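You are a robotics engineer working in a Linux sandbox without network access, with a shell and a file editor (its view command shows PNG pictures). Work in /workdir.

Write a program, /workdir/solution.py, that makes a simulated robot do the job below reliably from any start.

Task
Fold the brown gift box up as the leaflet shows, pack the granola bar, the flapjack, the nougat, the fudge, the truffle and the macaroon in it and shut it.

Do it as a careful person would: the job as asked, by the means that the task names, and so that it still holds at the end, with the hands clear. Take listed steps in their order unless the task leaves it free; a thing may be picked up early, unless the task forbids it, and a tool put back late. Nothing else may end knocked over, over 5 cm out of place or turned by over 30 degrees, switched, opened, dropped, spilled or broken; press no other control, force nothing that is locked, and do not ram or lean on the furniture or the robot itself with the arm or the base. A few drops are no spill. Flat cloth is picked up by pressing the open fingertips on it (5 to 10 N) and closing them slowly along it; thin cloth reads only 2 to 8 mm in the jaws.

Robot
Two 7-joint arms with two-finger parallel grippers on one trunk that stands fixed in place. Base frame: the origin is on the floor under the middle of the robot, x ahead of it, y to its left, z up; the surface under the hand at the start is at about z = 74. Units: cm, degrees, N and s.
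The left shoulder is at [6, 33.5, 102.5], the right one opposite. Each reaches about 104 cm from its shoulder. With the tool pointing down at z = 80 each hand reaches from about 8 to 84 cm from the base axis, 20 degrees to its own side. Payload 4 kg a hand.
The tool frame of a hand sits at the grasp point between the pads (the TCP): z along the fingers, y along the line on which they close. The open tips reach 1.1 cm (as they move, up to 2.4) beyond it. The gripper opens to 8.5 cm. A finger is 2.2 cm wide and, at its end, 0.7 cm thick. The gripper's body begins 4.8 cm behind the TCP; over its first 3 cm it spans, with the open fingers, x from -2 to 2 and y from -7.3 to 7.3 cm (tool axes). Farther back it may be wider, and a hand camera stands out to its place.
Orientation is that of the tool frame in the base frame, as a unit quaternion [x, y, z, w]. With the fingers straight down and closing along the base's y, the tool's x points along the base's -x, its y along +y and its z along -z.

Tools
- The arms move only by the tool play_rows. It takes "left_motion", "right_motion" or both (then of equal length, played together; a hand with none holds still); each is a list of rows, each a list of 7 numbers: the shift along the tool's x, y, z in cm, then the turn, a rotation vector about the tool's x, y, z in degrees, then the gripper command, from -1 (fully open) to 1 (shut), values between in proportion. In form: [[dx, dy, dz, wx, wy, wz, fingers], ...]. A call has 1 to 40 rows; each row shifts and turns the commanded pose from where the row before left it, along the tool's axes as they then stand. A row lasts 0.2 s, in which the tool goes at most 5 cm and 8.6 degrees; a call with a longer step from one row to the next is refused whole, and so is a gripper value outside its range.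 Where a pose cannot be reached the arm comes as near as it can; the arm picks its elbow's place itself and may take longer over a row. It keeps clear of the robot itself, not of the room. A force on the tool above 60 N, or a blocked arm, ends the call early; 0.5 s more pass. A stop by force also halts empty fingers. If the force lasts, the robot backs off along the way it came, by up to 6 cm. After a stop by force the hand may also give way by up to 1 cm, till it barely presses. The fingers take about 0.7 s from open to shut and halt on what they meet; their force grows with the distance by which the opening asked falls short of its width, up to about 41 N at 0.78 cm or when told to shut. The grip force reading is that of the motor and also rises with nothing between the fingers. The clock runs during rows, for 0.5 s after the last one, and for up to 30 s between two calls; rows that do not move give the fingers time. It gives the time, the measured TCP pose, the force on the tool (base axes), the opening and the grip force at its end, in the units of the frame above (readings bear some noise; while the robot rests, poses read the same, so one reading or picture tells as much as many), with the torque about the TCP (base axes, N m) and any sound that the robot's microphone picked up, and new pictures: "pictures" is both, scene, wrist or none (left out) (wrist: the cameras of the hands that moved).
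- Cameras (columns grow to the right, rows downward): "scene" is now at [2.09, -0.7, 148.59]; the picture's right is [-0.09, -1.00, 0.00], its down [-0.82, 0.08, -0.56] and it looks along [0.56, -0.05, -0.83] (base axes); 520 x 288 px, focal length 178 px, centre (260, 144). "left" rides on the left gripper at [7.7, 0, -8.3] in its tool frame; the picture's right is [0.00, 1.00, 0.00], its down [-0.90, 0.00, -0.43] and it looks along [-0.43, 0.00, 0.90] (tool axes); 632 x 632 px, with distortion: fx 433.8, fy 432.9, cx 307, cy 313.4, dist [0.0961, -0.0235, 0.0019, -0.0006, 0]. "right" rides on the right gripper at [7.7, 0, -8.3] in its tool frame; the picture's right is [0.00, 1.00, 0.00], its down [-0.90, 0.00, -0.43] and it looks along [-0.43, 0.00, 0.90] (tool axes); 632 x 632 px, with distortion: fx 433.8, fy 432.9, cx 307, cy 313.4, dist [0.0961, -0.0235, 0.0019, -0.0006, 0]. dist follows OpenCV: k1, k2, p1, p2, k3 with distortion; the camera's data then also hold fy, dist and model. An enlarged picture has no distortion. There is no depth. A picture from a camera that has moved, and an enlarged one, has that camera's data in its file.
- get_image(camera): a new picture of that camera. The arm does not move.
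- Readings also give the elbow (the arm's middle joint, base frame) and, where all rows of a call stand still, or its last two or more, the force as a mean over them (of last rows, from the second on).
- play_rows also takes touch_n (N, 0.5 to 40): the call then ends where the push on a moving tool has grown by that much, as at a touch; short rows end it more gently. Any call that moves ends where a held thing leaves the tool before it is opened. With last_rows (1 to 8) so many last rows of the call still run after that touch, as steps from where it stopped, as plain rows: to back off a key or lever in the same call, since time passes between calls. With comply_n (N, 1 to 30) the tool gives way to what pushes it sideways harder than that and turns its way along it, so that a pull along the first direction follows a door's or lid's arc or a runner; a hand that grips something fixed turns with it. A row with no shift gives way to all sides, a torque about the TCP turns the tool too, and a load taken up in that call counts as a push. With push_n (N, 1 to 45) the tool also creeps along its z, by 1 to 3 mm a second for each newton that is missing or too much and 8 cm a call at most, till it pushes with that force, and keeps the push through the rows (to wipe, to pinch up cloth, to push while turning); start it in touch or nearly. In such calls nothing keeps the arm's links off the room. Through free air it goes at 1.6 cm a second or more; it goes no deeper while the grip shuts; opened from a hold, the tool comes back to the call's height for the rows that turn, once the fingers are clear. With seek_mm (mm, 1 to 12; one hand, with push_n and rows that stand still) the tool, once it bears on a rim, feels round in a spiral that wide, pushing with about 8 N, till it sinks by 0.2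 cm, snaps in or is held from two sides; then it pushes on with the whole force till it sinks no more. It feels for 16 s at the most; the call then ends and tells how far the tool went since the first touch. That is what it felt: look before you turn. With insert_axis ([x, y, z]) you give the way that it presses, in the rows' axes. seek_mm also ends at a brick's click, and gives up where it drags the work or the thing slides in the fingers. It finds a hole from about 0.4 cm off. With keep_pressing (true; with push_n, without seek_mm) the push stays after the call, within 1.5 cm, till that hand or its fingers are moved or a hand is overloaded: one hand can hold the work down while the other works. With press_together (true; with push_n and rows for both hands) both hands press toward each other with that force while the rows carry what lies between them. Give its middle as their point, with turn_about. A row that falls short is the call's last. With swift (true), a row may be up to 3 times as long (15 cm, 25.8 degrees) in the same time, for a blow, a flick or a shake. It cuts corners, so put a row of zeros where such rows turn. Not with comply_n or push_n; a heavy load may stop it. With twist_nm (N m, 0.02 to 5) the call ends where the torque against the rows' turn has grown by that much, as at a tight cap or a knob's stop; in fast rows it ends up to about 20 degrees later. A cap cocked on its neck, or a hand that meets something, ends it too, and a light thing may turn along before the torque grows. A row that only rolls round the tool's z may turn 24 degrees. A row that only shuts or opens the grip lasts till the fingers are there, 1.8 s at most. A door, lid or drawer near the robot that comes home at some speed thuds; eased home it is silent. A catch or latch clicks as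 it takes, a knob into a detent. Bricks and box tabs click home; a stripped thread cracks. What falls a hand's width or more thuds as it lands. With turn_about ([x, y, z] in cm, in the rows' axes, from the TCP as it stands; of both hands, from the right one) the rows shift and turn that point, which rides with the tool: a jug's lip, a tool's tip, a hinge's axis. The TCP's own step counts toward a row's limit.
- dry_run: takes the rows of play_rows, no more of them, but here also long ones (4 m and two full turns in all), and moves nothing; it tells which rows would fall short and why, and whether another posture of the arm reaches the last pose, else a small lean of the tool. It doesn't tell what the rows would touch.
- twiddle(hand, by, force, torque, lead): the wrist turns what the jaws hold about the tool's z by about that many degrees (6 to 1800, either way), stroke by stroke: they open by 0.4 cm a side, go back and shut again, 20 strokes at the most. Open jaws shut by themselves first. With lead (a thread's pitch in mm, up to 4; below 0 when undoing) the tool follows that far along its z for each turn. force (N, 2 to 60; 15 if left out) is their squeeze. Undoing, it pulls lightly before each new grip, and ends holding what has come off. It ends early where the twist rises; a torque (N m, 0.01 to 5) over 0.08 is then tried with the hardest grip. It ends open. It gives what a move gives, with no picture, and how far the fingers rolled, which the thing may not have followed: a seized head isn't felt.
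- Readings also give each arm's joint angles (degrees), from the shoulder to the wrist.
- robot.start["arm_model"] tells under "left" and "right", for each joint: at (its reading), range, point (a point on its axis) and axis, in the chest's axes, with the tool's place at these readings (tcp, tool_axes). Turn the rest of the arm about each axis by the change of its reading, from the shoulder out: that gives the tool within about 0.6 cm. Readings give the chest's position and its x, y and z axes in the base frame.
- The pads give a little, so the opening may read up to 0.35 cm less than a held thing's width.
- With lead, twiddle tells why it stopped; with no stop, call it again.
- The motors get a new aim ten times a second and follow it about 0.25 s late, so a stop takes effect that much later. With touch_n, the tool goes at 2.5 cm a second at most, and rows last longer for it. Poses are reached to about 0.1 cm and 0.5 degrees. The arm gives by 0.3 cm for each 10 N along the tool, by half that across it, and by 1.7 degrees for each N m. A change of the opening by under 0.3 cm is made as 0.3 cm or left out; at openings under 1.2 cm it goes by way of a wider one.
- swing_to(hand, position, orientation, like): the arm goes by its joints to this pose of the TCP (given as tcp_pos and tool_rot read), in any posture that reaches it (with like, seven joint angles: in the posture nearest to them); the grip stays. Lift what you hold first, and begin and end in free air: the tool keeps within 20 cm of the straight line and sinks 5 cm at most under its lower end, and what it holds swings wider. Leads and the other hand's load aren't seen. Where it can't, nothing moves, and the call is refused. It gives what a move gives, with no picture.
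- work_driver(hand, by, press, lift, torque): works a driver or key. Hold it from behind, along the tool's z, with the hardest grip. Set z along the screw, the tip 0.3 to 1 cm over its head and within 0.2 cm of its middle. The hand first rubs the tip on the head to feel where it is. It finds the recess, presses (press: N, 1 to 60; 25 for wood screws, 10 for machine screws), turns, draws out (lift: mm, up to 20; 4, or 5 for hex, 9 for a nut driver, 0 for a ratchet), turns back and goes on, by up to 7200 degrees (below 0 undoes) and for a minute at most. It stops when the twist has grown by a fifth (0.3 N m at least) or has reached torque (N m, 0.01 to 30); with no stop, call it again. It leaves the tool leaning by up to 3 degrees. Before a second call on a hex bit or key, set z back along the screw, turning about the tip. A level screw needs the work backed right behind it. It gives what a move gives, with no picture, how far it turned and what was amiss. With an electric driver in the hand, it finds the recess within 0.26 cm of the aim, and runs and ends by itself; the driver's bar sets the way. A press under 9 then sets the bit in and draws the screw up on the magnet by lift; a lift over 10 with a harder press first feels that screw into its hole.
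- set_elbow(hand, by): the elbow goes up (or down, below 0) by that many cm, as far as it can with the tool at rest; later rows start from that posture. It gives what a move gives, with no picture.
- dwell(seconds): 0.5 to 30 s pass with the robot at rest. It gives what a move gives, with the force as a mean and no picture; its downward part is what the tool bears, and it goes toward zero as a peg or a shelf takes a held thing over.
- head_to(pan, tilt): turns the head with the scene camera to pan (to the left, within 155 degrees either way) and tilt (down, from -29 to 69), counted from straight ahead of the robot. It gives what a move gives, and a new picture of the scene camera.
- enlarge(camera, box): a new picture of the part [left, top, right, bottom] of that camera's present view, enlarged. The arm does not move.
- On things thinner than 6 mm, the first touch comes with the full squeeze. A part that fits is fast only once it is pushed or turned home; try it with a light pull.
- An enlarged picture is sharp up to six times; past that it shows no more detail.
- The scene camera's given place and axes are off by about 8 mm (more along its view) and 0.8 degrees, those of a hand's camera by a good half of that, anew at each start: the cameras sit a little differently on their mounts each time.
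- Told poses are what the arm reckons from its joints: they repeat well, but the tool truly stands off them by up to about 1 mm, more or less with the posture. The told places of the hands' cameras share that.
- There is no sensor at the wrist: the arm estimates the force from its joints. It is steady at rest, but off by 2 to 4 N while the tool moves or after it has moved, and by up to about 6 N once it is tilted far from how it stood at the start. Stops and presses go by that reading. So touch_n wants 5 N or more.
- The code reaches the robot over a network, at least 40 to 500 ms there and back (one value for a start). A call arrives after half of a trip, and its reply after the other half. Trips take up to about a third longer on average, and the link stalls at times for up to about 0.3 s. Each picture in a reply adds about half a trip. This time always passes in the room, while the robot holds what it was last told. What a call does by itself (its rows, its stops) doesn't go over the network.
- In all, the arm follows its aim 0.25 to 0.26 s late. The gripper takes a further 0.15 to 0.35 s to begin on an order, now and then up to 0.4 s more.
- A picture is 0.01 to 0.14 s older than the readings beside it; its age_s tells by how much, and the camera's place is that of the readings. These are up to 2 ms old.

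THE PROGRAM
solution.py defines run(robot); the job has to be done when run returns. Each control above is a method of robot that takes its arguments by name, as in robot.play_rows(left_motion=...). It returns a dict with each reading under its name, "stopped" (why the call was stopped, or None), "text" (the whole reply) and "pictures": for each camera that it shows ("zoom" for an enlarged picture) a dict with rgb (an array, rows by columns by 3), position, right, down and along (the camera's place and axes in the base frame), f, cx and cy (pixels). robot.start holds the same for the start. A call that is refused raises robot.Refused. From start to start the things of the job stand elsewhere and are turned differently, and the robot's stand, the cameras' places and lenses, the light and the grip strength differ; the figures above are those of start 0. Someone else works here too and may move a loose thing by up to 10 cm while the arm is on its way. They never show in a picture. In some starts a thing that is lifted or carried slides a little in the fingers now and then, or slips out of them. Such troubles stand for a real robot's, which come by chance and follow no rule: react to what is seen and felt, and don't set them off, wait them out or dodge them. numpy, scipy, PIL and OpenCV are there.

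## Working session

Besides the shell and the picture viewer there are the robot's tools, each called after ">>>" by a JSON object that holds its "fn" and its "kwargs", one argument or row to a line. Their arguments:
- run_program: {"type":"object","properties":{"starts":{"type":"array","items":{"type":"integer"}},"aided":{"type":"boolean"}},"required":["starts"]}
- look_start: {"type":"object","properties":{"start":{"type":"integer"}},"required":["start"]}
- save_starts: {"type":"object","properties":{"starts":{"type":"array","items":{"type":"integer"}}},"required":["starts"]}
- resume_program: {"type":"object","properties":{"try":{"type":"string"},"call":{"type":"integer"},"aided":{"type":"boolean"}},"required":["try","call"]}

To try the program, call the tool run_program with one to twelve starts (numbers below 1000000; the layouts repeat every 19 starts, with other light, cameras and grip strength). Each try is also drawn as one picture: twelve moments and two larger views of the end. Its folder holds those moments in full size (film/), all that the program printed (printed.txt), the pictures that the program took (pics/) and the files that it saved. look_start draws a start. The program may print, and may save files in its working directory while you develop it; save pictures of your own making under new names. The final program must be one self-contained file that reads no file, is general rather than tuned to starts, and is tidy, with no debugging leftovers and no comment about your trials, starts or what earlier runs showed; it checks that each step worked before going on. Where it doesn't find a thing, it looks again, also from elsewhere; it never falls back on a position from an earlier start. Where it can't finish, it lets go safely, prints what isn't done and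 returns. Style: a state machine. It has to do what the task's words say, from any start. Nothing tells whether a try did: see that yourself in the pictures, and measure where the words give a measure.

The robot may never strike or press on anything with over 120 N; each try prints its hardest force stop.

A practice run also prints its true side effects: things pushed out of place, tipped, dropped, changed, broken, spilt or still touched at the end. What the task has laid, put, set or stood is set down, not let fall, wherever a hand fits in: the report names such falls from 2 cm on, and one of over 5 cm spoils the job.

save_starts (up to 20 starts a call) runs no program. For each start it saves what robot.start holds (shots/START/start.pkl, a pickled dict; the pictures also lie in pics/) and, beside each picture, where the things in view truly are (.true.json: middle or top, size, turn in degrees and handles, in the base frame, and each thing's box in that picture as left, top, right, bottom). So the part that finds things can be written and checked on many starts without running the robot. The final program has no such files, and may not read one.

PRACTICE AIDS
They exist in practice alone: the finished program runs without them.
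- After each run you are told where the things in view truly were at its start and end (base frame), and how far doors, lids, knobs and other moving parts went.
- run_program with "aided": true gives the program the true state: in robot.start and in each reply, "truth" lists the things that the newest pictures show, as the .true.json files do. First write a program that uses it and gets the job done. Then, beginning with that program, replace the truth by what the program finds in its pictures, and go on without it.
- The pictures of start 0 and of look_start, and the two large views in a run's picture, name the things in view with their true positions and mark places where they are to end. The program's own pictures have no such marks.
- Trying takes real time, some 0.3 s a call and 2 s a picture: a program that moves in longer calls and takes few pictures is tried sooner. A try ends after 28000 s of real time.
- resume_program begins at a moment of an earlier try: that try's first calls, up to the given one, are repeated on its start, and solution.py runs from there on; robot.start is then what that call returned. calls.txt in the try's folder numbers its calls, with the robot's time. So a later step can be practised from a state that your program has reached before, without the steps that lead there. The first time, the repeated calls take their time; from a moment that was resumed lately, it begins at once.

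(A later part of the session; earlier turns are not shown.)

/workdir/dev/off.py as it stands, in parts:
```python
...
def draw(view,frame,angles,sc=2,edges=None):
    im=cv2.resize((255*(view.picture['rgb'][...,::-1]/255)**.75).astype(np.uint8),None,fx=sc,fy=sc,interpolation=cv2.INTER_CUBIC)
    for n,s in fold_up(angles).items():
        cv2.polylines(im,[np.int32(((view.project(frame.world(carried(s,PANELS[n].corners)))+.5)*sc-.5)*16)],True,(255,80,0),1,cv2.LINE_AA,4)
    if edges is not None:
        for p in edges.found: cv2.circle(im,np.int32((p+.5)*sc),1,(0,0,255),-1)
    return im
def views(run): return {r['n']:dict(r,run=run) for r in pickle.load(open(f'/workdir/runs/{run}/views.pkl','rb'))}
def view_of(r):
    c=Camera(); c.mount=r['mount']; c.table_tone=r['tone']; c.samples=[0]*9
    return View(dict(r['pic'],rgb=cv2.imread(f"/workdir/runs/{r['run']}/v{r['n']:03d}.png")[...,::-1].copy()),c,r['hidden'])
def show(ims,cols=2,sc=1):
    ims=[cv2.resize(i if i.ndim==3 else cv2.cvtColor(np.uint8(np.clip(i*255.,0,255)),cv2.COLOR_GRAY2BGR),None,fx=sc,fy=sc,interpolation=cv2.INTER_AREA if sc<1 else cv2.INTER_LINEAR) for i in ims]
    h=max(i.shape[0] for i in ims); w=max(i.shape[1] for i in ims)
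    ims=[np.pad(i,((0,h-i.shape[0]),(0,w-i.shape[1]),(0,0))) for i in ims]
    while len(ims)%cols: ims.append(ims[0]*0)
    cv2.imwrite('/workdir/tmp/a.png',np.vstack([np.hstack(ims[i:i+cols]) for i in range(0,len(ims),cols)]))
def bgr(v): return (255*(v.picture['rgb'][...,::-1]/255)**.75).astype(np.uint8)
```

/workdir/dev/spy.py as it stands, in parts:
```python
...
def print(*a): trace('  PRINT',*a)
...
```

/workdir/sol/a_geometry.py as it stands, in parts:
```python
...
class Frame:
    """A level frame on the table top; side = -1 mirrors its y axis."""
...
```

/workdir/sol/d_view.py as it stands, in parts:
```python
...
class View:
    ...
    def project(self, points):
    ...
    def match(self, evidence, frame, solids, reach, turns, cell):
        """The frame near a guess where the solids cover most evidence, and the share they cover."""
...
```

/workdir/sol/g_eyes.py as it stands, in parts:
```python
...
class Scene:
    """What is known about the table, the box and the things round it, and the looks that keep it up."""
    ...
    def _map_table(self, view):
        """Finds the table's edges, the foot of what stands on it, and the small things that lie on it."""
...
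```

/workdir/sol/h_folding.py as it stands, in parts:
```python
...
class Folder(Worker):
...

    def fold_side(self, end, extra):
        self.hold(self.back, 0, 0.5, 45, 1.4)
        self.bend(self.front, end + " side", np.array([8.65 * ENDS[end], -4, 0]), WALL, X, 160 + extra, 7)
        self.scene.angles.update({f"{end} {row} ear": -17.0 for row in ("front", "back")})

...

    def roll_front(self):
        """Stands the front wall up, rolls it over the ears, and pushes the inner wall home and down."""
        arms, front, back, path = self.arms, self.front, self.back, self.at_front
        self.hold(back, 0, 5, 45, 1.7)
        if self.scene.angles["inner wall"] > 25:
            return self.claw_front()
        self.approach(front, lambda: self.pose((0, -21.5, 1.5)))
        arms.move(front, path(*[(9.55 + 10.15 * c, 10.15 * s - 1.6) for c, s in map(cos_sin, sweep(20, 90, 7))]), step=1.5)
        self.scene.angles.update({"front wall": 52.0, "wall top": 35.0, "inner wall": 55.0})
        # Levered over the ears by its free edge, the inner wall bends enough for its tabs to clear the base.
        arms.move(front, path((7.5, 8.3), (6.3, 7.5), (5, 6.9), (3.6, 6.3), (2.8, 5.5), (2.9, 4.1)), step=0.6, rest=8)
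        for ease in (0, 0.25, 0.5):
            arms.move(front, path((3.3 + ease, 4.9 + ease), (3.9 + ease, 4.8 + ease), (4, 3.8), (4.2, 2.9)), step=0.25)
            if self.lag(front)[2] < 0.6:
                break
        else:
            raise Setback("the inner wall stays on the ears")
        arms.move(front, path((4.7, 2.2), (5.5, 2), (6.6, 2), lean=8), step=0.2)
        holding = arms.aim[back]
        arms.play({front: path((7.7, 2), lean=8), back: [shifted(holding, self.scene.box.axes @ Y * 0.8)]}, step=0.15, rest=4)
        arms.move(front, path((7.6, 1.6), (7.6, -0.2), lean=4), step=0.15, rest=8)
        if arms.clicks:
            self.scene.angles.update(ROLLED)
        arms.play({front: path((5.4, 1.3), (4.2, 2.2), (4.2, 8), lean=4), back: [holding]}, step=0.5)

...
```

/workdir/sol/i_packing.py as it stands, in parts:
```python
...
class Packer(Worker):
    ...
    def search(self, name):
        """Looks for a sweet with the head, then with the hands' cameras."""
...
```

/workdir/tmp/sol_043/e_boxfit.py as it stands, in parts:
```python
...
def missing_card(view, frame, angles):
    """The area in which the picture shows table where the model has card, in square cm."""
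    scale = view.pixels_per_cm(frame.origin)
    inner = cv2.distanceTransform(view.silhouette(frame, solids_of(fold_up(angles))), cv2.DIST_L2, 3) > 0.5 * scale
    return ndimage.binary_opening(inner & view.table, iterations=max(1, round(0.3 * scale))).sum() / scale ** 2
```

```bash
cd /workdir && dev/pr .
```

```text
== 050_start12
 see 8 [43.1 -6.8 -25.5] err [-0.11 1.46 -0.18] | things 8
19 @cameras -> 17 [47.1 -1.7 -14.4] err [0.46 1.34 -0.18] | things 8
36 @cameras -> 26 [44.7 -0.2 -3.3] err [0.51 1.28 -0.14] | things 8
53 @cameras -> 35 [44.3 1.5 -0.8] err [0.5 1.37 -0.16] | things 8
70 cameras -> 58 [43.7 0.2 -1.1]
107 far side -> 76 [43.7 0.3 -0.5] fs=88 ffe=-17 fbe=-17/-12
146 near side -> 93 [44. 0.3 -1.4] fbe=-17/-12 nfe=-17 nbe=-17/0
182 near side
 PRINT near side: the edge slipped off the fingers
 see 107 [44.2 0.4 -2.] fbe=-17/-12
203 near side -> 124 [44.5 0.4 -2.9] fbe=-17/-12
239 near side -> 142 [44.7 0.5 -3.5] fbe=-17/-12 ns=92 nbe=-17/-38
276 back ears -> 165 [44.8 0.5 -3.1] fs=83 fbe=88/87 nbe=90/90
320 front ears -> 187 [44.9 0.6 -2.9] ffe=87 nfe=88
362 @front crease -> 195 [41.9 0.1 0.]
376 front crease -> 212 [41.9 0.1 0.3] fw=23
406 front wall
 TEXT 226 heard: click, click
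 see 233 [42. 0.3 0.5] fw=88 wt=82/80 iw=98 fs=91
451 back crease -> 250 [42.1 0.2 -0.1] bw=12/12
483 back wall -> 266 [42.1 0.2 0.] bw=32/32
514 lid laid back -> 280 [42.2 0.1 0.1] bw=2/3
540 far wing -> 297 [42.3 -0. -0.3] bw=4/5 fwg=94/93
577 near wing
 PRINT near wing: the edge slipped off the fingers
 see 311 [42.3 -0. -0.2]
600 near wing
 PRINT near wing: the edge slipped off the fingers
 see 325 [42.3 -0.1 -0.2]
623 near wing
 PRINT near wing: the edge slipped off the fingers
 see 339 [42.3 -0.1 -0.3]
646 near wing
 PRINT near wing: the edge slipped off the fingers
 see 353 [42.3 -0.1 -0.1]
668 near wing -> 371 [42.3 -0.2 0.2] nwg=92/92
706 flap -> 388 [42.3 -0.2 0.2] f=70/68
742 lid up -> 404 [42.4 -0.2 0.3] bw=38/38
778 granola bar -> 426 [42.4 -0.2 0.3] f=71/68 | things 5
 now S[-3.4 -0.2 1.1] 90 t0
808 nougat
 hover -0.63 [-2.45 2.4 -21.]
 PRINT nougat: it has been moved
 see 437 [42.4 -0.2 0.3] f=71/68 | things 5
 now S[30.3 -3.5 1.] -53 t0
821 nougat -> 457 [42.4 -0.2 0.3] f=71/68 | things 4
 now S[3.8 -0.2 1.3] -90 t0
851 flapjack -> 476 [42.4 -0.2 0.3] | things 3
 now S[2.9 4.1 1.2] 1 t0
881 fudge -> 495 [42.4 -0.2 0.3] f=71/68 | things 2
 now S[-3. 4.4 1.3] -90 t0
914 truffle -> 512 [42.4 -0.2 0.3] f=71/68 | things 1
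 now S[-2.7 -4.1 1.4] -3 t0
946 macaroon -> 529 [42.4 -0.2 0.3] f=71/68 | things 0
 now S[3.2 -4.1 1.4] -152 t0
975 contents -> 534 [42.4 -0.2 0.3] f=71/68 | things 0
982 lid shut -> 557 [42.4 0. 0.1] err [-0.11 0.06 -0.67] bw=88/88 l=89/94 f=85 ffe=87/90 | things 0
 PRINT The box is folded, packed and shut.
END 557 1029 bw=88 fbe=89 ffe=90 fw=90 iw=99 l=94 nbe=89 wt=80
== 050_start14
 see 8 [46. -3.1 5.9] err [-0.72 0.24 0.38]
19 @cameras -> 16 [42.2 -0.5 1.1] err [-0.71 0.19 0.32]
35 cameras -> 39 [42.8 -0.6 0.6]
74 far side -> 56 [42.8 -0.5 1.5] fs=88 ffe=-17 fbe=-17/-12
111 @near side -> 64 [44.2 5.4 0.] ffe=-17/-12
127 near side -> 81 [44.5 5.5 -0.5] ffe=-17/-12 ns=87 nfe=-17/-21 nbe=-17
164 back ears -> 104 [44.6 5.5 -0.3] fs=82 ffe=-17/-12 fbe=87 nfe=-17/-21 nbe=90
208 front ears -> 126 [44.7 5.5 -0.2] ffe=93/88 nfe=93
253 front crease -> 142 [44.7 5.5 0.2] fw=23/22 ffe=93/88
284 front wall
 TEXT 156 heard: click, click
 see 163 [44.9 5.7 0.5] fw=88/90 wt=82/80 iw=9/99 fs=90 ffe=93/90
331 back crease -> 179 [44.9 5.6 -0.3] iw=9/99 bw=12 nfe=93/90
361 back wall -> 195 [44.9 5.6 -0.1] iw=9/99 bw=31 nfe=93/90
392 lid laid back -> 209 [44.9 5.5 -0.2] fw=87/90 iw=9/99 bw=1 nfe=93/90
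420 far wing -> 226 [45. 5.4 -0.7] fw=87/90 iw=9/99 fwg=94/93 nfe=93/90
457 near wing -> 243 [45.2 5.2 -0.4] iw=9/99 nwg=92/92 nfe=93/90
494 flap -> 260 [45.2 5.2 -0.3] iw=9/99 f=68/66 nfe=93/90
532 lid up -> 276 [45.2 5.2 -0.2] iw=9/99 bw=37 f=71/67 nfe=93/90
569 granola bar -> 295 [45.1 5.2 -0.2] iw=9/99 f=73/67 nfe=93/90 | things 5
 now S[-3.2 -0.2 1.1] 90 t0
605 nougat
 plan 3.5 None
 plan 3.5 None
 plan 3.5 None
 plan 3.5 None
 plan 3.5 None
 plan 3.1 ('right', 2.4, array([0., 1., 0.]), 0, 2.4, array([3.1, -1.3, 270.]))
 TEXT 306 stopped in row 15 (right hand): the force on the tool changed by as much as was asked; the commanded pose now lies on the row's line, as far along as the tool g
 see 314 [44.8 5.3 0.1] iw=9/99 f=77/67 ffe=93/90 | things 4
 now S[2.8 -1.2 1.3] 90 t0
637 flapjack -> 331 [44.8 5.3 -0.] iw=9/99 f=74/67 ffe=93/90 | things 3
 now S[2.8 4.2 1.2] 0 t0
668 fudge -> 349 [44.8 5.3 0.1] iw=9/99 f=76/67 ffe=93/90 | things 2
 now S[-3. 4.6 1.3] -0 t0
702 truffle -> 366 [44.8 5.3 0.1] fw=87/90 iw=9/99 f=75/67 ffe=93/90 | things 1
 now S[-2.8 -4.4 1.4] 45 t0
734 macaroon
 plan 2.1 ('right', 3.4, array([1., 0., 0.]), -20, 2.4, array([2.95, -4.8 , 120.]))
 see 382 [44.8 5.3 0.] iw=9/99 f=75/67 ffe=93/90 | things 0
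 now S[2.9 -5. 1.4] -105 t0
769 contents -> 387 [44.8 5.3 0.1] iw=9/99 f=77/67 ffe=93/90 | things 0
778 lid shut -> 411 [44.8 5.4 -0.2] fw=86/90 iw=9/99 bw=91/89 l=93 f=85/88 ffe=93/90 nfe=93/90 | things 0
 PRINT The box is folded, packed and shut.
END 411 828 bw=89 fbe=90 ffe=90 f=88 fw=90 iw=99 nfe=90 wt=80
== 050_start17
 see 8 [60.8 3. -16.8] err [0.7 2.01 -0.27]
23 @cameras -> 16 [53.2 -1.5 -1.5] err [0.49 1.77 -0.19]
41 cameras -> 39 [52.6 -3.2 -1.5]
83 far side -> 56 [52.5 -3.4 -2.6] fs=87 ffe=-17/-10 fbe=-17
124 near side -> 73 [52.7 -3.5 -2.1] ffe=-17/-10 ns=86 nfe=-17/-16 nbe=-17
164 back ears -> 96 [52.8 -3.4 -2.3] fs=80 ffe=-17/-10 fbe=87 nbe=88
215 front ears -> 118 [52.9 -3.5 -2.5] ffe=86/87 nfe=88/90
261 front crease -> 134 [53.1 -3.6 -2.8] fw=24/23
295 front wall -> 155 [53.1 -3.7 -3.1] fw=51/52 wt=35/45 iw=70/53 fs=86
343 front wall -> 176 [53.3 -3.9 -3.3] wt=35/45 iw=72/62
390 front wall
 TEXT 191 heard: click, click
 see 199 [53.4 -3.8 -3.6] fw=88/90 wt=82/79 iw=96/100 fs=89 ffe=86/90
438 back crease -> 215 [53.5 -3.6 -1.9] wt=82/79 iw=96/100 bw=12 ffe=86/90
473 back wall -> 231 [53.6 -3.6 -2.1] wt=82/79 iw=96/100 bw=31 ffe=86/90
508 lid laid back -> 246 [53.6 -3.5 -2.1] wt=82/79 iw=96/100 bw=2 l=0/-3 ffe=86/90
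539 far wing -> 263 [53.8 -3.4 -1.2] wt=82/79 iw=96/100 bw=5 fwg=93 ffe=86/90
579 near wing
 PRINT near wing: the edge slipped off the fingers
 see 277 [53.9 -3.3 -1.6] wt=82/79 iw=96/100 ffe=86/90
607 near wing
 PRINT near wing: the edge slipped off the fingers
 see 292 [53.9 -3.3 -1.9] wt=82/79 iw=96/100 ffe=86/90
634 near wing -> 310 [54.1 -3.1 -2.3] wt=82/79 iw=96/100 ffe=86/90 nwg=92/92
674 flap -> 327 [54.1 -3. -2.3] wt=82/79 iw=96/100 f=67/65 ffe=86/90
712 lid up -> 343 [54.2 -3.1 -2.5] wt=82/79 iw=96/100 bw=37 ffe=86/90
750 granola bar
 plan 3.5 None
 plan 3.5 None
 plan 3.5 None
 plan 3.5 None
 plan 3.5 None
 plan 3.5 None
 plan 3.5 None
 plan 3.5 None
 plan 3.5 None
 plan 3.5 None
 plan 3.5 None
 plan 3.5 None
 plan 3.5 None
 plan 3.5 None
 plan 3.5 None
 plan 3.5 None
 plan 3.5 None
 plan 3.5 None
 plan 3.5 None
 plan 3.5 None
 plan 3.5 None
 plan 3.5 None
 plan 3.5 None
 plan 3.5 None
 plan 3.5 None
 plan 3.5 None
 plan 3.5 None
 plan 3.5 None
 plan 3.5 None
 plan 3.5 None
 plan 3.5 None
 plan 3.5 None
 plan 3.5 None
 plan 3.5 None
 plan 3.5 None
 plan 3.5 None
 plan 3.5 None
 plan 3.5 None
 plan 3.5 None
 plan 3.5 None
 plan 3.5 None
 plan 3.5 None
 plan 3.5 None
 plan 3.5 None
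 plan 3.5 None
 plan 3.5 None
 plan 3.5 None
 plan 3.5 None
 plan 3.5 None
 plan 3.5 None
 plan 3.5 None
 plan 3.5 None
 plan 3.5 None
 plan 3.5 None
 plan 3.5 None
 plan 3.5 None
 plan 3.5 None
 plan 3.5 None
 plan 3.5 None
 plan 3.5 None
 plan 3.5 None
 plan 3.5 None
 plan 3.5 None
 plan 3.5 None
 plan 3.5 None
 plan 3.5 None
 plan 3.5 None
 plan 3.5 None
 plan 3.5 None
 plan 3.5 None
 plan 3.5 None
 plan 3.5 None
 plan 3.5 None
 plan 3.5 None
 plan 3.5 None
 plan 3.5 None
 plan 3.5 None
 plan 3.5 None
 plan 3.5 None
 plan 3.5 None
 plan 3.5 None
 plan 1.8 ('right', 3.2, array([1., 0., 0.]), -20, 2.4, array([3, -14, 360]))
 see 359 [54.2 -3.1 -2.5] wt=82/79 iw=96/100 ffe=86/90
 now S[26.4 -12.8 0.8] 1 t0
783 granola bar
 plan 2.3 ('right', 6.2, array([1., 0., 0.]), -20, 2.4, array([-3.4, -0.2, 90.]))
 see 378 [53.8 -3.1 -2.4] wt=82/79 iw=96/100 ffe=86/90 | things 5
 now S[-3.4 -0. 1.1] 90 t0
818 nougat -> 396 [53.8 -3.1 -2.4] wt=82/79 iw=96/100 ffe=86/90 | things 4
 now S[3.8 -0.3 1.3] -90 t0
848 flapjack
 plan 3.5 None
 plan 3.5 None
 plan 3.5 None
 plan 3.5 None
 plan 3.5 None
 plan 3.5 None
 plan 3.5 None
 plan 3.5 None
 plan 3.5 None
 plan 2.5 ('left', 4.6, array([1., 0., 0.]), -32, 2.4, array([0.4, 5.1, 0.]))
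 see 415 [53.8 -3.1 -2.4] wt=82/79 iw=96/100 ffe=86/90 | things 3
 now S[0.3 5.3 1.2] -180 t0
885 fudge
 plan 3.5 None
 plan 3.5 None
 plan 3.5 None
 plan 3.5 None
 plan 3.5 None
 plan 2.5 ('right', 3.2, array([-1., 0., 0.]), -10, 2.4, array([-4.95, 4.3 , 270.]))
 see 433 [53.3 -3.1 -2.] wt=82/79 iw=96/100 ffe=86/90 | things 2
 now S[-5.1 4.3 1.3] 180 t0
917 truffle -> 450 [53.4 -3.1 -2.] wt=82/79 iw=96/100 f=68/65 ffe=86/90 | things 1
 now S[-2.9 -4.1 1.4] 137 t0
951 macaroon -> 466 [53.4 -3.1 -1.9] wt=82/79 iw=96/100 ffe=86/90 | things 0
 now S[3. -4.2 1.4] 150 t0
984 contents -> 471 [53.4 -3.1 -1.9] wt=82/79 iw=96/100 f=68/65 ffe=86/90 | things 0
993 lid shut -> 495 [53.3 -3.4 -2.3] wt=82/79 iw=96/100 bw=87 l=90/93 f=85/87 ffe=86/90 ns=86/89 | things 0
 PRINT The box is folded, packed and shut.
END 495 1047 ffe=90 f=87 fw=90 iw=100 l=93 nfe=90 ns=89 wt=79
== 050_start18
 see 8 [45.4 -14.1 -10.] err [-1.21 0.01 0.2]
20 @cameras -> 16 [41.7 -6. -4.4] err [-1.33 0.09 0.23]
34 cameras -> 40 [43.1 -6.1 -4.5]
72 far side -> 57 [43. -6.2 -5.1] fs=89/86 ffe=-17/-12 fbe=-17
108 @near side -> 65 [43.7 -6. -3.7] ffe=-17/-12
122 near side -> 82 [44. -6.1 -3.] ffe=-17/-12 ns=87 nfe=-17/-21 nbe=-17
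157 back ears -> 105 [44. -6.1 -3.2] fs=83/81 ffe=-17/-12 fbe=87 nfe=-17/-21 nbe=90
199 front ears -> 127 [44.1 -6.2 -3.3] ffe=87/89 nfe=87/88
241 front crease -> 143 [44.2 -6.2 -3.5] fw=23/22
270 front wall
 TEXT 157 heard: click, click
 see 164 [44.2 -6.4 -3.8] fw=88/90 wt=82/81 iw=105/98 fs=90/89 ffe=87/90 nfe=87/90
316 back crease -> 180 [44.3 -6.3 -3.3] iw=105/98 bw=12 ffe=87/90 nfe=87/90
345 back wall -> 196 [44.4 -6.4 -3.4] iw=105/98 bw=30 ffe=87/90 nfe=87/90
373 lid laid back -> 210 [44.4 -6.3 -3.5] iw=105/98 bw=2 ffe=87/90 nfe=87/90
400 far wing -> 227 [44.5 -6.2 -3.2] iw=105/98 bw=4 fwg=92/92 ffe=87/90 nfe=87/90
435 near wing
 PRINT near wing: the edge slipped off the fingers
 see 241 [44.5 -6.2 -3.6] iw=105/98 ffe=87/90 nfe=87/90
457 near wing
 PRINT near wing: the edge slipped off the fingers
 see 255 [44.5 -6.1 -3.9] iw=105/98 ffe=87/90 nfe=87/90
478 near wing -> 272 [44.6 -5.9 -4.4] iw=105/98 ffe=87/90 nwg=90/92 nfe=87/90
512 flap -> 289 [44.6 -5.9 -4.5] iw=105/98 f=68/67 ffe=87/90 nfe=87/90
546 lid up -> 305 [44.7 -6. -4.6] iw=105/98 bw=37 f=70/67 ffe=87/90 nfe=87/90
579 granola bar -> 325 [44.7 -6. -4.6] iw=105/98 f=70/67 ffe=87/90 nfe=87/90 | things 5
 now S[-3.2 -0.2 1.1] 91 t0
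612 nougat -> 343 [44.7 -6. -4.6] iw=105/98 f=70/67 ffe=87/90 nfe=87/90 | things 4
 now S[3.6 -0.4 1.3] -90 t0
639 flapjack -> 361 [44.7 -6. -4.6] iw=105/98 f=70/67 ffe=87/90 nfe=87/90 | things 3
 now S[2.9 4.2 1.2] -0 t0
670 fudge -> 377 [44.7 -6. -4.6] iw=105/98 f=70/67 ffe=87/90 nfe=87/90 | things 2
 now S[-2.6 4.2 1.3] -90 t0
698 truffle -> 394 [44.7 -6. -4.6] iw=105/98 f=70/67 ffe=87/90 nfe=87/90 | things 1
 now S[-2.6 -4.6 1.4] -45 t0
728 macaroon -> 410 [44.7 -6. -4.6] iw=105/98 f=70/67 ffe=87/90 nfe=87/90 | things 0
 now S[3. -4.4 1.4] 157 t0
755 contents -> 415 [44.7 -6. -4.6] iw=105/98 f=70/67 ffe=87/90 nfe=87/90 | things 0
761 lid shut -> 440 [44.6 -6.2 -4.7] iw=105/98 bw=88 l=96/92 f=85/88 ffe=87/90 nfe=87/90 | things 0
 PRINT The box is folded, packed and shut.
END 440 809 ffe=90 fwg=92 f=88 fw=90 iw=98 l=92 nfe=90 wt=81
== 050_start5
 see 8 [38.2 -12. -19.9] err [-1.38 -0.55 -0.41] | things 9
19 @cameras
 PRINT @cameras: the box has moved
 see 13 [38.2 -12. -20.] err [-1.41 -0.55 -0.46] | things 9
26 @cameras
 PRINT @cameras: the box has moved
 see 18 [38.2 -12. -20.] err [-1.4 -0.54 -0.49] | things 9
32 @cameras
 PRINT @cameras: the box has moved
 see 23 [38.2 -12. -20.] err [-1.39 -0.53 -0.45] | things 9
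38 @cameras -> 31 [37.5 -4.5 -11.1] err [-1.33 -0.66 -0.54] | things 9
52 @cameras -> 39 [37.4 -2.4 -6.7] err [-1.3 -0.67 -0.52] | things 9
66 cameras -> 63 [38.8 -1.7 -6.1] | things 7
101 far side -> 81 [38.1 -1.7 -7.6] fs=88 ffe=-17/-14 fbe=-17 | things 7
136 @near side -> 89 [39.2 -6. -1.6] ffe=-17/-14 | things 7
150 near side -> 106 [39.4 -6.1 -1.] ffe=-17/-14 ns=88 nfe=-17/-25 nbe=-17 | things 7
185 back ears -> 129 [39.4 -6.1 -1.1] fs=83/82 ffe=-17/-14 fbe=88 nfe=-17/-25 nbe=87 | things 7
226 front ears -> 151 [39.4 -6.1 -1.2] ffe=87/88 nfe=87/89 | things 7
267 front crease -> 167 [39.4 -6.2 -1.4] fw=23/22 | things 7
296 front wall
 TEXT 181 heard: click, click
 see 189 [39.5 -6.4 -1.5] fw=88/90 wt=82/82 iw=94/97 fs=90/90 ffe=87/90 nfe=87/90 | things 7
340 back crease -> 205 [39.5 -6.3 -1.2] iw=94/97 bw=11 ffe=87/90 nfe=87/90 | things 7
368 back wall -> 221 [39.5 -6.3 -1.3] iw=94/97 bw=30 ffe=87/90 nfe=87/90 | things 7
395 lid laid back -> 235 [39.5 -6.3 -1.4] iw=94/97 bw=2 ffe=87/90 nfe=87/90 | things 7
420 far wing
 PRINT far wing: the edge slipped off the fingers
 see 249 [39.6 -6.2 -1.2] iw=94/97 ffe=87/90 nfe=87/90 | things 7
440 far wing
 PRINT far wing: the edge slipped off the fingers
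 see 263 [39.6 -6.2 -1.1] iw=94/97 ffe=87/90 nfe=87/90 | things 7
461 far wing -> 280 [39.7 -6.1 -1.] iw=94/97 fwg=94/93 ffe=87/90 nfe=87/90 | things 7
495 near wing -> 297 [39.7 -6. -1.4] iw=94/97 ffe=87/90 nwg=92 nfe=87/90 | things 7
529 flap -> 314 [39.8 -6. -1.3] iw=94/97 f=69/67 ffe=87/90 nfe=87/90 | things 7
562 lid up -> 330 [39.8 -6. -1.5] iw=94/97 bw=38 ffe=87/90 nfe=87/90 | things 7
595 granola bar -> 354 [39.8 -6. -1.5] iw=94/97 ffe=87/90 nfe=87/90
 now S[-3.5 -0.3 1.1] -90 t0
629 nougat -> 375 [39.8 -6. -1.5] iw=94/97 f=72/68 ffe=87/90 nfe=87/90 | things 5
 now S[3.5 -0.3 1.3] -91 t0
660 flapjack -> 394 [39.8 -6. -1.5] iw=94/97 f=72/68 ffe=87/90 nfe=87/90 | things 4
 now S[2.9 4.1 1.2] 0 t0
688 fudge -> 413 [39.8 -6. -1.4] iw=94/97 f=69/68 ffe=87/90 nfe=87/90 | things 3
 now S[-3. 4.5 1.3] 90 t0
718 truffle -> 431 [39.8 -6. -1.5] iw=94/97 f=70/68 ffe=87/90 nfe=87/90 | things 2
 now S[-2.9 -4.4 1.4] 96 t0
748 macaroon -> 448 [39.9 -6. -1.4] iw=94/97 f=72/68 ffe=87/90 nfe=87/90 | things 1
 now S[2.8 -4.4 1.4] -154 t0
773 contents -> 454 [39.8 -6. -1.3] iw=94/97 f=71/68 ffe=87/90 nfe=87/90 | things 1
779 lid shut -> 478 [39.8 -6.3 -1.4] fw=90/90 iw=94/97 bw=86 l=96/93 f=85/87 ffe=87/90 nfe=87/90 | things 1
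 PRINT The box is folded, packed and shut.
END 478 824 ffe=90 fwg=93 f=87 fw=90 iw=97 l=93 nfe=90 wt=82
== 050_start8
 see 8 [42.4 -2.5 37.2] err [-0.24 0.46 -0.25]
19 @cameras -> 16 [46.1 0.6 21.6] err [-0.07 0.37 -0.26]
35 @cameras -> 25 [43.7 0.1 1.6] err [-0.01 0.38 -0.27]
53 cameras -> 49 [43.7 -0.2 1.7] | things 7
89 far side -> 66 [43.6 -0.3 1.] fs=88 ffe=-17/-12 fbe=-17
123 near side -> 83 [43.7 -0.4 1.4] ffe=-17/-12 ns=88 nfe=-17/-24 nbe=-17 | things 7
158 back ears -> 106 [43.8 -0.4 1.2] fs=83 ffe=-17/-12 fbe=90 nfe=-17/-24 nbe=88 | things 7
201 front ears -> 128 [43.8 -0.4 1.2] ffe=98/86 nfe=88/90 | things 7
242 front crease -> 144 [43.9 -0.5 0.9] fw=23/22 ffe=98/86 | things 7
270 front wall
 TEXT 158 heard: click, click
 see 165 [43.9 -0.7 0.6] fw=88/90 wt=82/80 iw=105/99 fs=90 ffe=98/90 | things 7
313 back crease -> 181 [44. -0.6 1.1] iw=105/99 bw=12 ffe=98/90 | things 7
341 back wall -> 197 [44. -0.6 1.] iw=105/99 bw=31 ffe=98/90 | things 7
370 lid laid back -> 211 [44.1 -0.6 1.] iw=105/99 bw=2 ffe=98/90 | things 7
395 far wing -> 228 [44.2 -0.4 1.5] iw=105/99 fwg=94/93 | things 7
432 near wing -> 245 [44.3 -0.3 1.2] iw=105/99 nwg=93/93 | things 7
466 flap -> 262 [44.4 -0.3 1.3] iw=105/99 f=67/66 | things 7
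501 lid up -> 278 [44.4 -0.3 1.1] iw=105/99 bw=37 | things 7
534 granola bar -> 297 [44.4 -0.3 1.1] iw=105/99
 now S[-3.5 -0.1 1.1] -90 t0
562 nougat -> 316 [44.4 -0.3 1.1] iw=105/99 | things 5
 now S[3.6 -0.3 1.3] -90 t0
589 flapjack -> 336 [44.4 -0.3 1.1] iw=105/99 | things 3
 now S[3. 4.2 1.2] 180 t0
620 fudge -> 353 [44.4 -0.3 1.1] iw=105/99 | things 2
 now S[-3.1 4.6 1.3] 90 t0
648 truffle -> 369 [44.4 -0.3 1.1] iw=105/99 | things 2
 now S[-3. -4.2 1.4] -110 t0
676 macaroon -> 386 [44.5 -0.5 1.] iw=105/99 | things 1
 now S[3. -4.1 1.4] 150 t0
703 contents -> 392 [44.5 -0.5 1.] iw=105/99 | things 1
710 lid shut -> 416 [44.5 -0.7 0.8] iw=105/99 bw=87/88 l=93/93 f=85/87 ffe=98/90 | things 0
 PRINT The box is folded, packed and shut.
END 416 755 bw=88 ffe=90 f=87 fw=90 iw=99 l=93 nfe=90 wt=80
```

```bash
cd /workdir && cat > dev/pa <<'E'
#!/usr/bin/env python3
# pa [run number] : only what was unusual
import sys,glob,re,os,itertools
a=sys.argv[1:]; n=a[0] if a and a[0]!='.' else sorted(os.listdir('/workdir/runs'))[-1].split('_')[0]
for d in sorted(glob.glob(f'/workdir/runs/{n}_*')):
    if a[1:] and d.split('start')[1] not in a[1:]: continue
    if not os.path.exists(d+'/log.txt'):
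        print('==',d.split('/')[-1],' | '.join(open(d+'/printed.txt').read().splitlines())[:900]); continue
    L=open(d+'/log.txt').read().splitlines(); out=[]; seen={}
    for l in L:
        m=re.match(r'#(\d+) t=\d+ (.*)',l)
        if m:
            k=m[2].replace('room for ','@'); seen.setdefault(k,[]).append(m[1]); cur=m[1]
        elif l.startswith('   see'):
            e=re.search(r'err \[\s*(\S+)\s+(\S+)\s+([^\s\]]+)',l)
            if e and 'cameras' in seen and max(abs(float(e[1])),abs(float(e[2])),abs(float(e[3]))/3)>.3: out.append(f'#{cur} {e[0]}]')
        elif not re.match(r'\s*(now|plan 3.5 None|TEXT \d+ heard: click, click$)',l): out.append(re.sub(r'\s+',' ',f'#{cur if seen else 0} '+l.replace('PRINT','').replace('array',''))[:110])
    print('==',d.split('/')[-1],' '.join(f'{k}:{",".join(v)}' for k,v in seen.items() if len(v)>1 or k[0]=='@')); print('  '+'\n  '.join(out))
E
chmod +x dev/pa; cp -r sol tmp/sol_050
echo 17 roll; dev/mv 050_start17 141 149 r x | cut -c1-170 | sed 's/roll_front//; s/ [fn]be=[0-9]*//g; s/ j7.*//'
echo 18 roll; dev/mv 050_start18 150 157 r x | cut -c1-170| sed 's/roll_front//; s/ [fn]be=[0-9]*//g; s/ j7.*//'
echo claw; dev/mv 050_start17 191 191 l x | cut -c1-170
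for s in 12 17 18 5 8 14; do echo pry $s; h=l; [ $s = 12 -o $s = 14 ] && h=r; dev/mv 050_start$s 0 600 $h | grep 'fold_wing/bend/pry ' | sed 's/fold_wing.bend.pry//; s/ E .*\(STOP\)\?$//' | awk '{$2="";printf "%s%s",$0,(NR%2?" || ":"\n")}'; done
```

```text
17 roll
 confirm 141 [53.1 -3.6 -2.9] err [-0.14 0.04 -0.29] ns=86/82 
142 309 /approach r [-0.1 -21.5 1.5] d[-0.05 0.02 -0.02] F[-0 2 1] 0.0 21 E -16 fs=81 fw=23 ns=82
143 312  r [-0 -9.5 8.6] d[-0.04 0.07 0.07] F[1 -2 1] 0.0 21 E -11 ffe=88 fw=84 iw=7 nfe=90 wt=8
144 318  r [0.1 -3 5.1] d[0.12 -0.11 1.01] F[-3 -6 18] 0.0 16 E -7 ffe=113 fw=93 iw=44 nfe=116 wt=48
145 322  r [0.1 -3.8 3.1] d[0.07 0.35 0.23] F[2 2 5] 0.0 21 E -7 ffe=90 fw=87 iw=49 nfe=90 wt=74
146 326  r [-0.1 -5.8 2] d[-0.12 0.79 0] F[-0 9 -2] 0.0 22 E -5 ffe=89 fw=88 iw=81 nfe=89 wt=81
147 330  r [-0.2 -6.2 2] d[-0.18 1.48 0.05] F[1 18 -3] 0.0 21 E -5 ffe=90 fw=89 iw=89 nfe=90 wt=79
148 335  r [0 -5.9 1] d[0.01 1.68 1.16] F[-3 17 18] 0.0 21 E -6 ffe=90 fw=89 iw=91 nfe=90 wt=78
149 340  r [0 -4.1 8] d[0.01 0.11 -0] F[1 2 -0] 0.0 21 E -7 ffe=87 fw=52 iw=53 nfe=89 wt=45
18 roll
 confirm 150 [44.2 -6.3 -3.5] err [0 0.01 -0] ns=87/83 
151 281 /approach r [0 -21.6 1.4] d[0.01 -0.06 -0.07] F[3 -1 1] 0.0 18 E -18 fs=82 fw=22 ns=83
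152 285  r [0.1 -9.5 8.5] d[0.1 0.04 -0.03] F[2 -3 2] 0.0 18 E -13 ffe=89 fw=84 iw=6 nfe=89 ns=83 wt=7
153 291  r [0.3 -2.9 4.7] d[0.25 -0.03 0.6] F[1 -5 17] 0.0 18 E -8 ffe=107 fs=84 fw=92 iw=53 nfe=109 wt=45
154 295  r [0.1 -4.1 3] d[0.14 0.06 0.12] F[1 -0 5] 0.0 18 E -9 ffe=89 fs=88 fw=84 iw=68 nfe=89 wt=61
155 299  r [0.1 -6.1 1.9] d[0.06 0.46 -0.08] F[1 9 -1] 0.0 18 E -6 ffe=90 fs=89 fw=90 iw=114 nfe=90 wt=54
156 302  r [-0 -6.6 1.8] d[-0.01 1.06 -0.17] F[3 19 -3] 0.0 18 E -6 ffe=90 fs=89 fw=91 iw=121 nfe=90 wt=58
157 307  r [0.1 -6.5 1.1] d[0.09 1.07 1.27] F[-5 15 30] 0.0 18 E -7 ffe=90 fs=89 fw=90 iw=99 nfe=90 wt=81
claw
191 427 roll_front/claw_front l [-4.4 -7.8 5.3] d[0.09 -0.09 1.06] F[0 2 15] 0.0 19 E -8 ffe=90 fs=89 fw=90 iw=100 nbe=88 nfe=90 ns=89 wt=80 j7 [43, 7] 
pry 12
289  r [13.6 21.8 0] d[0.47 0.04 0.23] F[7 -1 -2] 4.0 0 || 290  r [13.5 22.2 0.3] d[0.39 0.18 0.14] F[5 0 -3] 4.0 0
306  r [-13.3 22 0] d[-0.2 0.02 0.23] F[-4 0 4] 4.0 0 || 307  r [-12.9 21.7 0.3] d[-0.11 -0.07 0.15] F[-1 -1 1] 4.0 1
320  r [-13.5 22.1 0] d[-0.35 0.03 0.22] F[-5 -0 6] 4.03 1 || 321  r [-12.8 21.7 0.3] d[-0.01 -0.03 0.14] F[-1 1 1] 4.0 0
334  r [-13.6 22 0] d[-0.41 -0.01 0.24] F[-10 -3 9] 4.03 1 || 335  r [-12.9 21.8 0.3] d[-0.01 -0.02 0.14] F[-2 -0 1] 4.0 0
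348  r [-13.3 22.1 0] d[-0.13 0.06 0.24] F[-7 1 3] 4.0 0 || 349  r [-12.8 21.8 0.3] d[-0.05 -0.02 0.13] F[-1 -1 2] 4.0 1
362  r [-13.3 22.1 0] d[-0.16 0.05 0.22] F[-4 -2 4] 4.0 0 || 363  r [-13.1 22 0.1] d[-0.54 0.17 -0.08] F[-10 -1 -3] 3.96 0
pry 17
255  l [13.6 21.8 0.1] d[0.4 0.07 0.3] F[9 -1 1] 3.96 0 || 256  l [13.3 22.4 0.4] d[0.33 0.37 0.11] F[8 2 0] 4.0 0
272  l [-13.5 22 0.1] d[-0.3 -0.03 0.26] F[-5 1 7] 4.0 1 || 273  l [-12.8 21.8 0.4] d[-0.02 0.01 0.16] F[1 0 2] 4.0 0
286  l [-13.4 22.1 0.1] d[-0.3 0.07 0.26] F[-5 0 4] 4.0 1 || 287  l [-12.9 21.8 0.4] d[0.03 0.02 0.19] F[0 0 0] 4.0 0
301  l [-13.5 22 0.1] d[-0.31 0.02 0.27] F[-7 0 10] 4.04 1 || 302  l [-13.2 21.9 0.1] d[-0.45 0.09 -0.14] F[-5 -1 0] 3.96 0
pry 18
219  l [13.5 21.7 0.1] d[0.37 -0.05 0.28] F[4 2 2] 4.0 0 || 220  l [13.4 22.1 0.3] d[0.48 0.04 0.1] F[7 4 -2] 4.0 0
236  l [-13.4 21.9 0.1] d[-0.26 -0.11 0.28] F[-6 0 6] 4.0 1 || 237  l [-12.7 21.7 0.4] d[0.06 -0.1 0.12] F[-1 2 2] 4.0 0
250  l [-13.4 21.9 0.1] d[-0.25 -0.13 0.26] F[-5 -0 6] 4.0 0 || 251  l [-12.8 21.7 0.3] d[0.06 -0.09 0.13] F[0 0 2] 4.0 1
264  l [-13.4 22 0.1] d[-0.26 -0.06 0.27] F[-7 2 6] 4.0 0 || 265  l [-13.2 21.9 0.1] d[-0.48 0.1 -0.08] F[-8 2 -2] 3.96 0
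pry 5
244  l [13.6 21.8 0.1] d[0.4 -0.01 0.26] F[4 0 3] 3.99 0 || 245  l [13 22 0.3] d[0.11 0 0.13] F[1 0 4] 4.03 1
258  l [13.5 21.8 0.1] d[0.34 -0.01 0.27] F[5 -1 2] 3.99 0 || 259  l [13.1 22 0.4] d[0.1 0 0.15] F[-0 2 4] 3.99 0
272  l [13.5 21.7 0.1] d[0.36 -0.03 0.26] F[5 -2 2] 4.03 1 || 273  l [13.3 22.1 0.3] d[0.54 0.08 0.06] F[8 2 -4] 3.99 0
289  l [-13.5 22.1 0.1] d[-0.3 0.07 0.25] F[-8 -0 6] 4.03 0 || 290  l [-13.2 22 0.1] d[-0.49 0.22 -0.12] F[-6 -2 -0] 3.95 0
pry 8
220  l [13.6 21.8 0.1] d[0.43 0.01 0.26] F[3 1 7] 4.0 0 || 221  l [13.4 22.2 0.2] d[0.42 0.16 -0.01] F[5 3 -0] 4.0 0
237  l [-13.6 22.1 0] d[-0.42 0.05 0.23] F[-10 1 14] 4.03 2 || 238  l [-13.2 21.8 0.1] d[-0.3 0.04 -0.12] F[-7 0 4] 4.0 0
pry 14
218  r [13.6 21.9 0.1] d[0.44 0.12 0.26] F[7 1 4] 3.99 0 || 219  r [13.4 22.3 0.2] d[0.43 0.26 -0] F[7 4 -1] 3.99 1
235  r [-13.5 22 0] d[-0.37 -0.01 0.24] F[-7 2 9] 4.03 0 || 236  r [-13.3 21.8 0.1] d[-0.42 -0.01 -0.1] F[-7 2 1] 3.96 0
```

```bash
cd /workdir && cat dev/off.py && dev/mv 050_start12 100 134 l | grep -E 'pry |bend ' | cut -c1-150 | sed 's/fold_side//; s/ j7.*//'; dev/mv 050_start5 8 12 | cut -c1-150
```

```text
# offline helpers: exec the solution parts
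import glob,json,pickle,time,os,sys
exec(''.join(open(f).read() for f in sorted(glob.glob('/workdir/sol/*.py'))))
np.set_printoptions(precision=2,suppress=True,linewidth=200)
def load(path):
    path=path[:-4] if path.endswith('.png') else path
    c=json.load(open(path+'.json')); c['rgb']=cv2.imread(path+'.png')[...,::-1].copy(); return c
PIV={'right side':(8.65,0),'left side':(-8.65,0),'front wall':(0,-8.15),'back wall':(0,8.15)}
FLATP={'lid':((0,12.95),(0,20.63)),'lid flap':((0,28.26),(0,30.23)),'inner wall':((0,-13.65),(0,-16.02)),'wall top':((0,-12.95),(0,-13.33)),'right lid wing':((8.2,20.63),(10.05,20.92)),'left lid wing':((-8.2,20.63),(-10.05,20.92)),
 'right front ear':((11.12,-7.84),(11.06,-10.76)),'left front ear':((-11.12,-7.84),(-11.06,-10.76)),'right back ear':((11.12,7.8),(11.04,10.51)),'left back ear':((-11.12,7.8),(-11.04,10.51))}
def true_frame(fresh):
    k=fresh.get('inside'); A=[];W=[]
    if k: A=[(0,0.16)]; W=[k['top'][:2]]
    k=k or fresh['brown gift box']
    for n,v in fresh.items():
        if n in PIV: A.append(PIV[n]); W.append(v['pivot'][:2])
        if n in FLATP and v['centre'][2]<74.5 and v['pivot'][2]<74.5: A+=FLATP[n]; W+=[v['pivot'][:2],v['centre'][:2]]
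    A=np.array(A)@[1,1j]; W=np.array(W)@[1,1j]
    r=((W-W.mean())*np.conj(A-A.mean())).sum()+33*np.exp(1j*np.radians(k['yaw'])); r/=abs(r); c=W.mean()-r*A.mean(); yaw=np.degrees(np.angle(r))
    return Frame(c.real,c.imag,yaw,1) if abs(yaw)<90 else Frame(c.real,c.imag,wrap(yaw+180),-1)
FLAT0={n:0. for n in PANELS}
def draw(view,frame,angles,sc=2,edges=None):
    im=cv2.resize((255*(view.picture['rgb'][...,::-1]/255)**.75).astype(np.uint8),None,fx=sc,fy=sc,interpolation=cv2.INTER_CUBIC)
    for n,s in fold_up(angles).items():
        cv2.polylines(im,[np.int32(((view.project(frame.world(carried(s,PANELS[n].corners)))+.5)*sc-.5)*16)],True,(255,80,0),1,cv2.LINE_AA,4)
    if edges is not None:
        for p in edges.found: cv2.circle(im,np.int32((p+.5)*sc),1,(0,0,255),-1)
    return im
def views(run): return {r['n']:dict(r,run=run) for r in pickle.load(open(f'/workdir/runs/{run}/views.pkl','rb'))}
def view_of(r):
    c=Camera(); c.mount=r['mount']; c.table_tone=r['tone']; c.samples=[0]*9
    return View(dict(r['pic'],rgb=cv2.imread(f"/workdir/runs/{r['run']}/v{r['n']:03d}.png")[...,::-1].copy()),c,r['hidden'])
def show(ims,cols=2,sc=1):
    ims=[cv2.resize(i if i.ndim==3 else cv2.cvtColor(np.uint8(np.clip(i*255.,0,255)),cv2.COLOR_GRAY2BGR),None,fx=sc,fy=sc,interpolation=cv2.INTER_AREA if sc<1 else cv2.INTER_LINEAR) for i in ims]
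    h=max(i.shape[0] for i in ims); w=max(i.shape[1] for i in ims)
    ims=[np.pad(i,((0,h-i.shape[0]),(0,w-i.shape[1]),(0,0))) for i in ims]
    while len(ims)%cols: ims.append(ims[0]*0)
    cv2.imwrite('/workdir/tmp/a.png',np.vstack([np.hstack(ims[i:i+cols]) for i in range(0,len(ims),cols)]))
def bgr(v): return (255*(v.picture['rgb'][...,::-1]/255)**.75).astype(np.uint8)
102 196 /bend/pry l [-14.8 -3.8 0] d[-0.32 0.08 0.24] F[-6 -0 8] 4.03 1 E -18 fs=86
103 200 /bend/pry l [-14.2 -4.1 0.3] d[-0.02 0.06 0.14] F[-1 1 4] 4.0 0 E -18 fs=86
116 218 /bend/pry l [-14.7 -3.8 0.1] d[-0.28 0.06 0.27] F[-5 1 10] 4.03 0 E -18 fs=86
117 221 /bend/pry l [-14.6 -4.1 0.1] d[-0.35 -0.02 -0.13] F[-5 -2 1] 4.0 0 E -18 fs=86
118 226 /bend l [-6.2 -3.9 1.4] d[-0.08 0.08 -0.04] F[-1 -1 2] 4.0 0 E -18 fs=86
119 233 /bend l [-6.2 -3.9 1.4] d[-0.08 0.08 -0.02] F[-1 -1 2] 4.0 0 E -18 fs=86
120 236 /bend l [-12.3 -3.9 5.9] d[-0.05 0.1 0.01] F[1 1 1] 4.0 0 E -18 fs=86
133 253 /bend/pry l [-14.7 -3.7 0.1] d[-0.28 0.14 0.25] F[-5 -0 6] 4.0 1 E -18 fs=86
134 257 /bend/pry l [-14.6 -4.2 0.1] d[-0.34 -0.04 -0.09] F[-5 -3 1] 4.0 0 E -18 fs=86 ns=5
9 23 slide/approach/go r [0 5 7.3] d[0.04 0.02 -0.07] F[-0 1 0] 6.99 0 E -7 j7 [15, -20] 
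 confirm 10 [38.2 -12 -20] err [-1.41 -0.56 -0.51] 
11 26 withdraw/go_home E -24 j7 [15, 16] 
```

```bash
cd /workdir && ls runs/050_start5/v0[01]*.png runs/050_start5/v06*.png runs/050_start8/v04*.png; dev/mont 2 0.62 runs/050_start5/v007.png runs/050_start5/v010.png runs/050_start8/v048.png runs/050_start5/v062.png; cat dev/mont | tail -3
```

```text
runs/050_start5/v005.png
runs/050_start5/v006.png
runs/050_start5/v007.png
runs/050_start5/v008.png
runs/050_start5/v010.png
runs/050_start5/v012.png
runs/050_start5/v013.png
runs/050_start5/v015.png
runs/050_start5/v017.png
runs/050_start5/v018.png
runs/050_start5/v062.png
runs/050_start5/v063.png
runs/050_start5/v065.png
runs/050_start8/v042.png
runs/050_start8/v045.png
runs/050_start8/v048.png
runs/050_start8/v049.png
    cv2.putText(im,f.split('/')[-1][:-4],(3,12),0,0.4,(0,255,255),1); ims.append(im)
while len(ims)%cols: ims.append(ims[0]*0)
cv2.imwrite('/workdir/tmp/a.png',np.vstack([np.hstack(ims[i:i+cols]) for i in range(0,len(ims),cols)]))
```

```bash
cd /workdir && cat >> dev/off.py <<'E'
def scene_of(r):
    sc=Scene.__new__(Scene); sc.box=Frame(*r['box']); sc.angles=dict(r['angles']); sc.sweets={}; sc.packed={}; return sc
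def trace(*a): pass
E
python3 - <<'E'
exec(open('dev/off.py').read())
ims=[]
V=views('050_start5')
for n in (10,):
    v=view_of(V[n]); sc=scene_of(V[n]); print('missing',missing_card(v,sc.box,sc.angles), v.camera.table_tone); ims+=[draw(v,sc.box,sc.angles,1),v.table*.5+v.card*1.]
for run,n in (('050_start5',62),('050_start8',48)):
    r=views(run)[n]; v=view_of(r); sc=scene_of(r); sc._map_table(v); im=bgr(v)
    for l in sc.clutter:
        print(run,l.mean(0)[:2].round(),len(l)*.09)
        cv2.polylines(im,[cv2.convexHull(np.int32(v.project(l)))],True,(0,0,255))
    ims.append(im)
show(ims,2,.85)
E
```

```text
missing 9.160964013540973 [-0.11  0.12  4.87]
050_start5 [ 56. -23.] 14.85
050_start5 [62. 14.] 24.119999999999997
050_start5 [ 62. -12.] 10.709999999999999
050_start5 [64. 28.] 25.47
050_start5 [68.  2.] 18.36
050_start5 [69. 20.] 17.55
050_start5 [ 74. -14.] 21.779999999999998
050_start8 [ 60. -32.] 18.63
050_start8 [ 59. -21.] 11.52
050_start8 [ 65. -25.] 13.59
050_start8 [66.  6.] 28.08
050_start8 [65. 14.] 23.13
050_start8 [ 74. -12.] 18.0
050_start8 [78.  8.] 4.77
```

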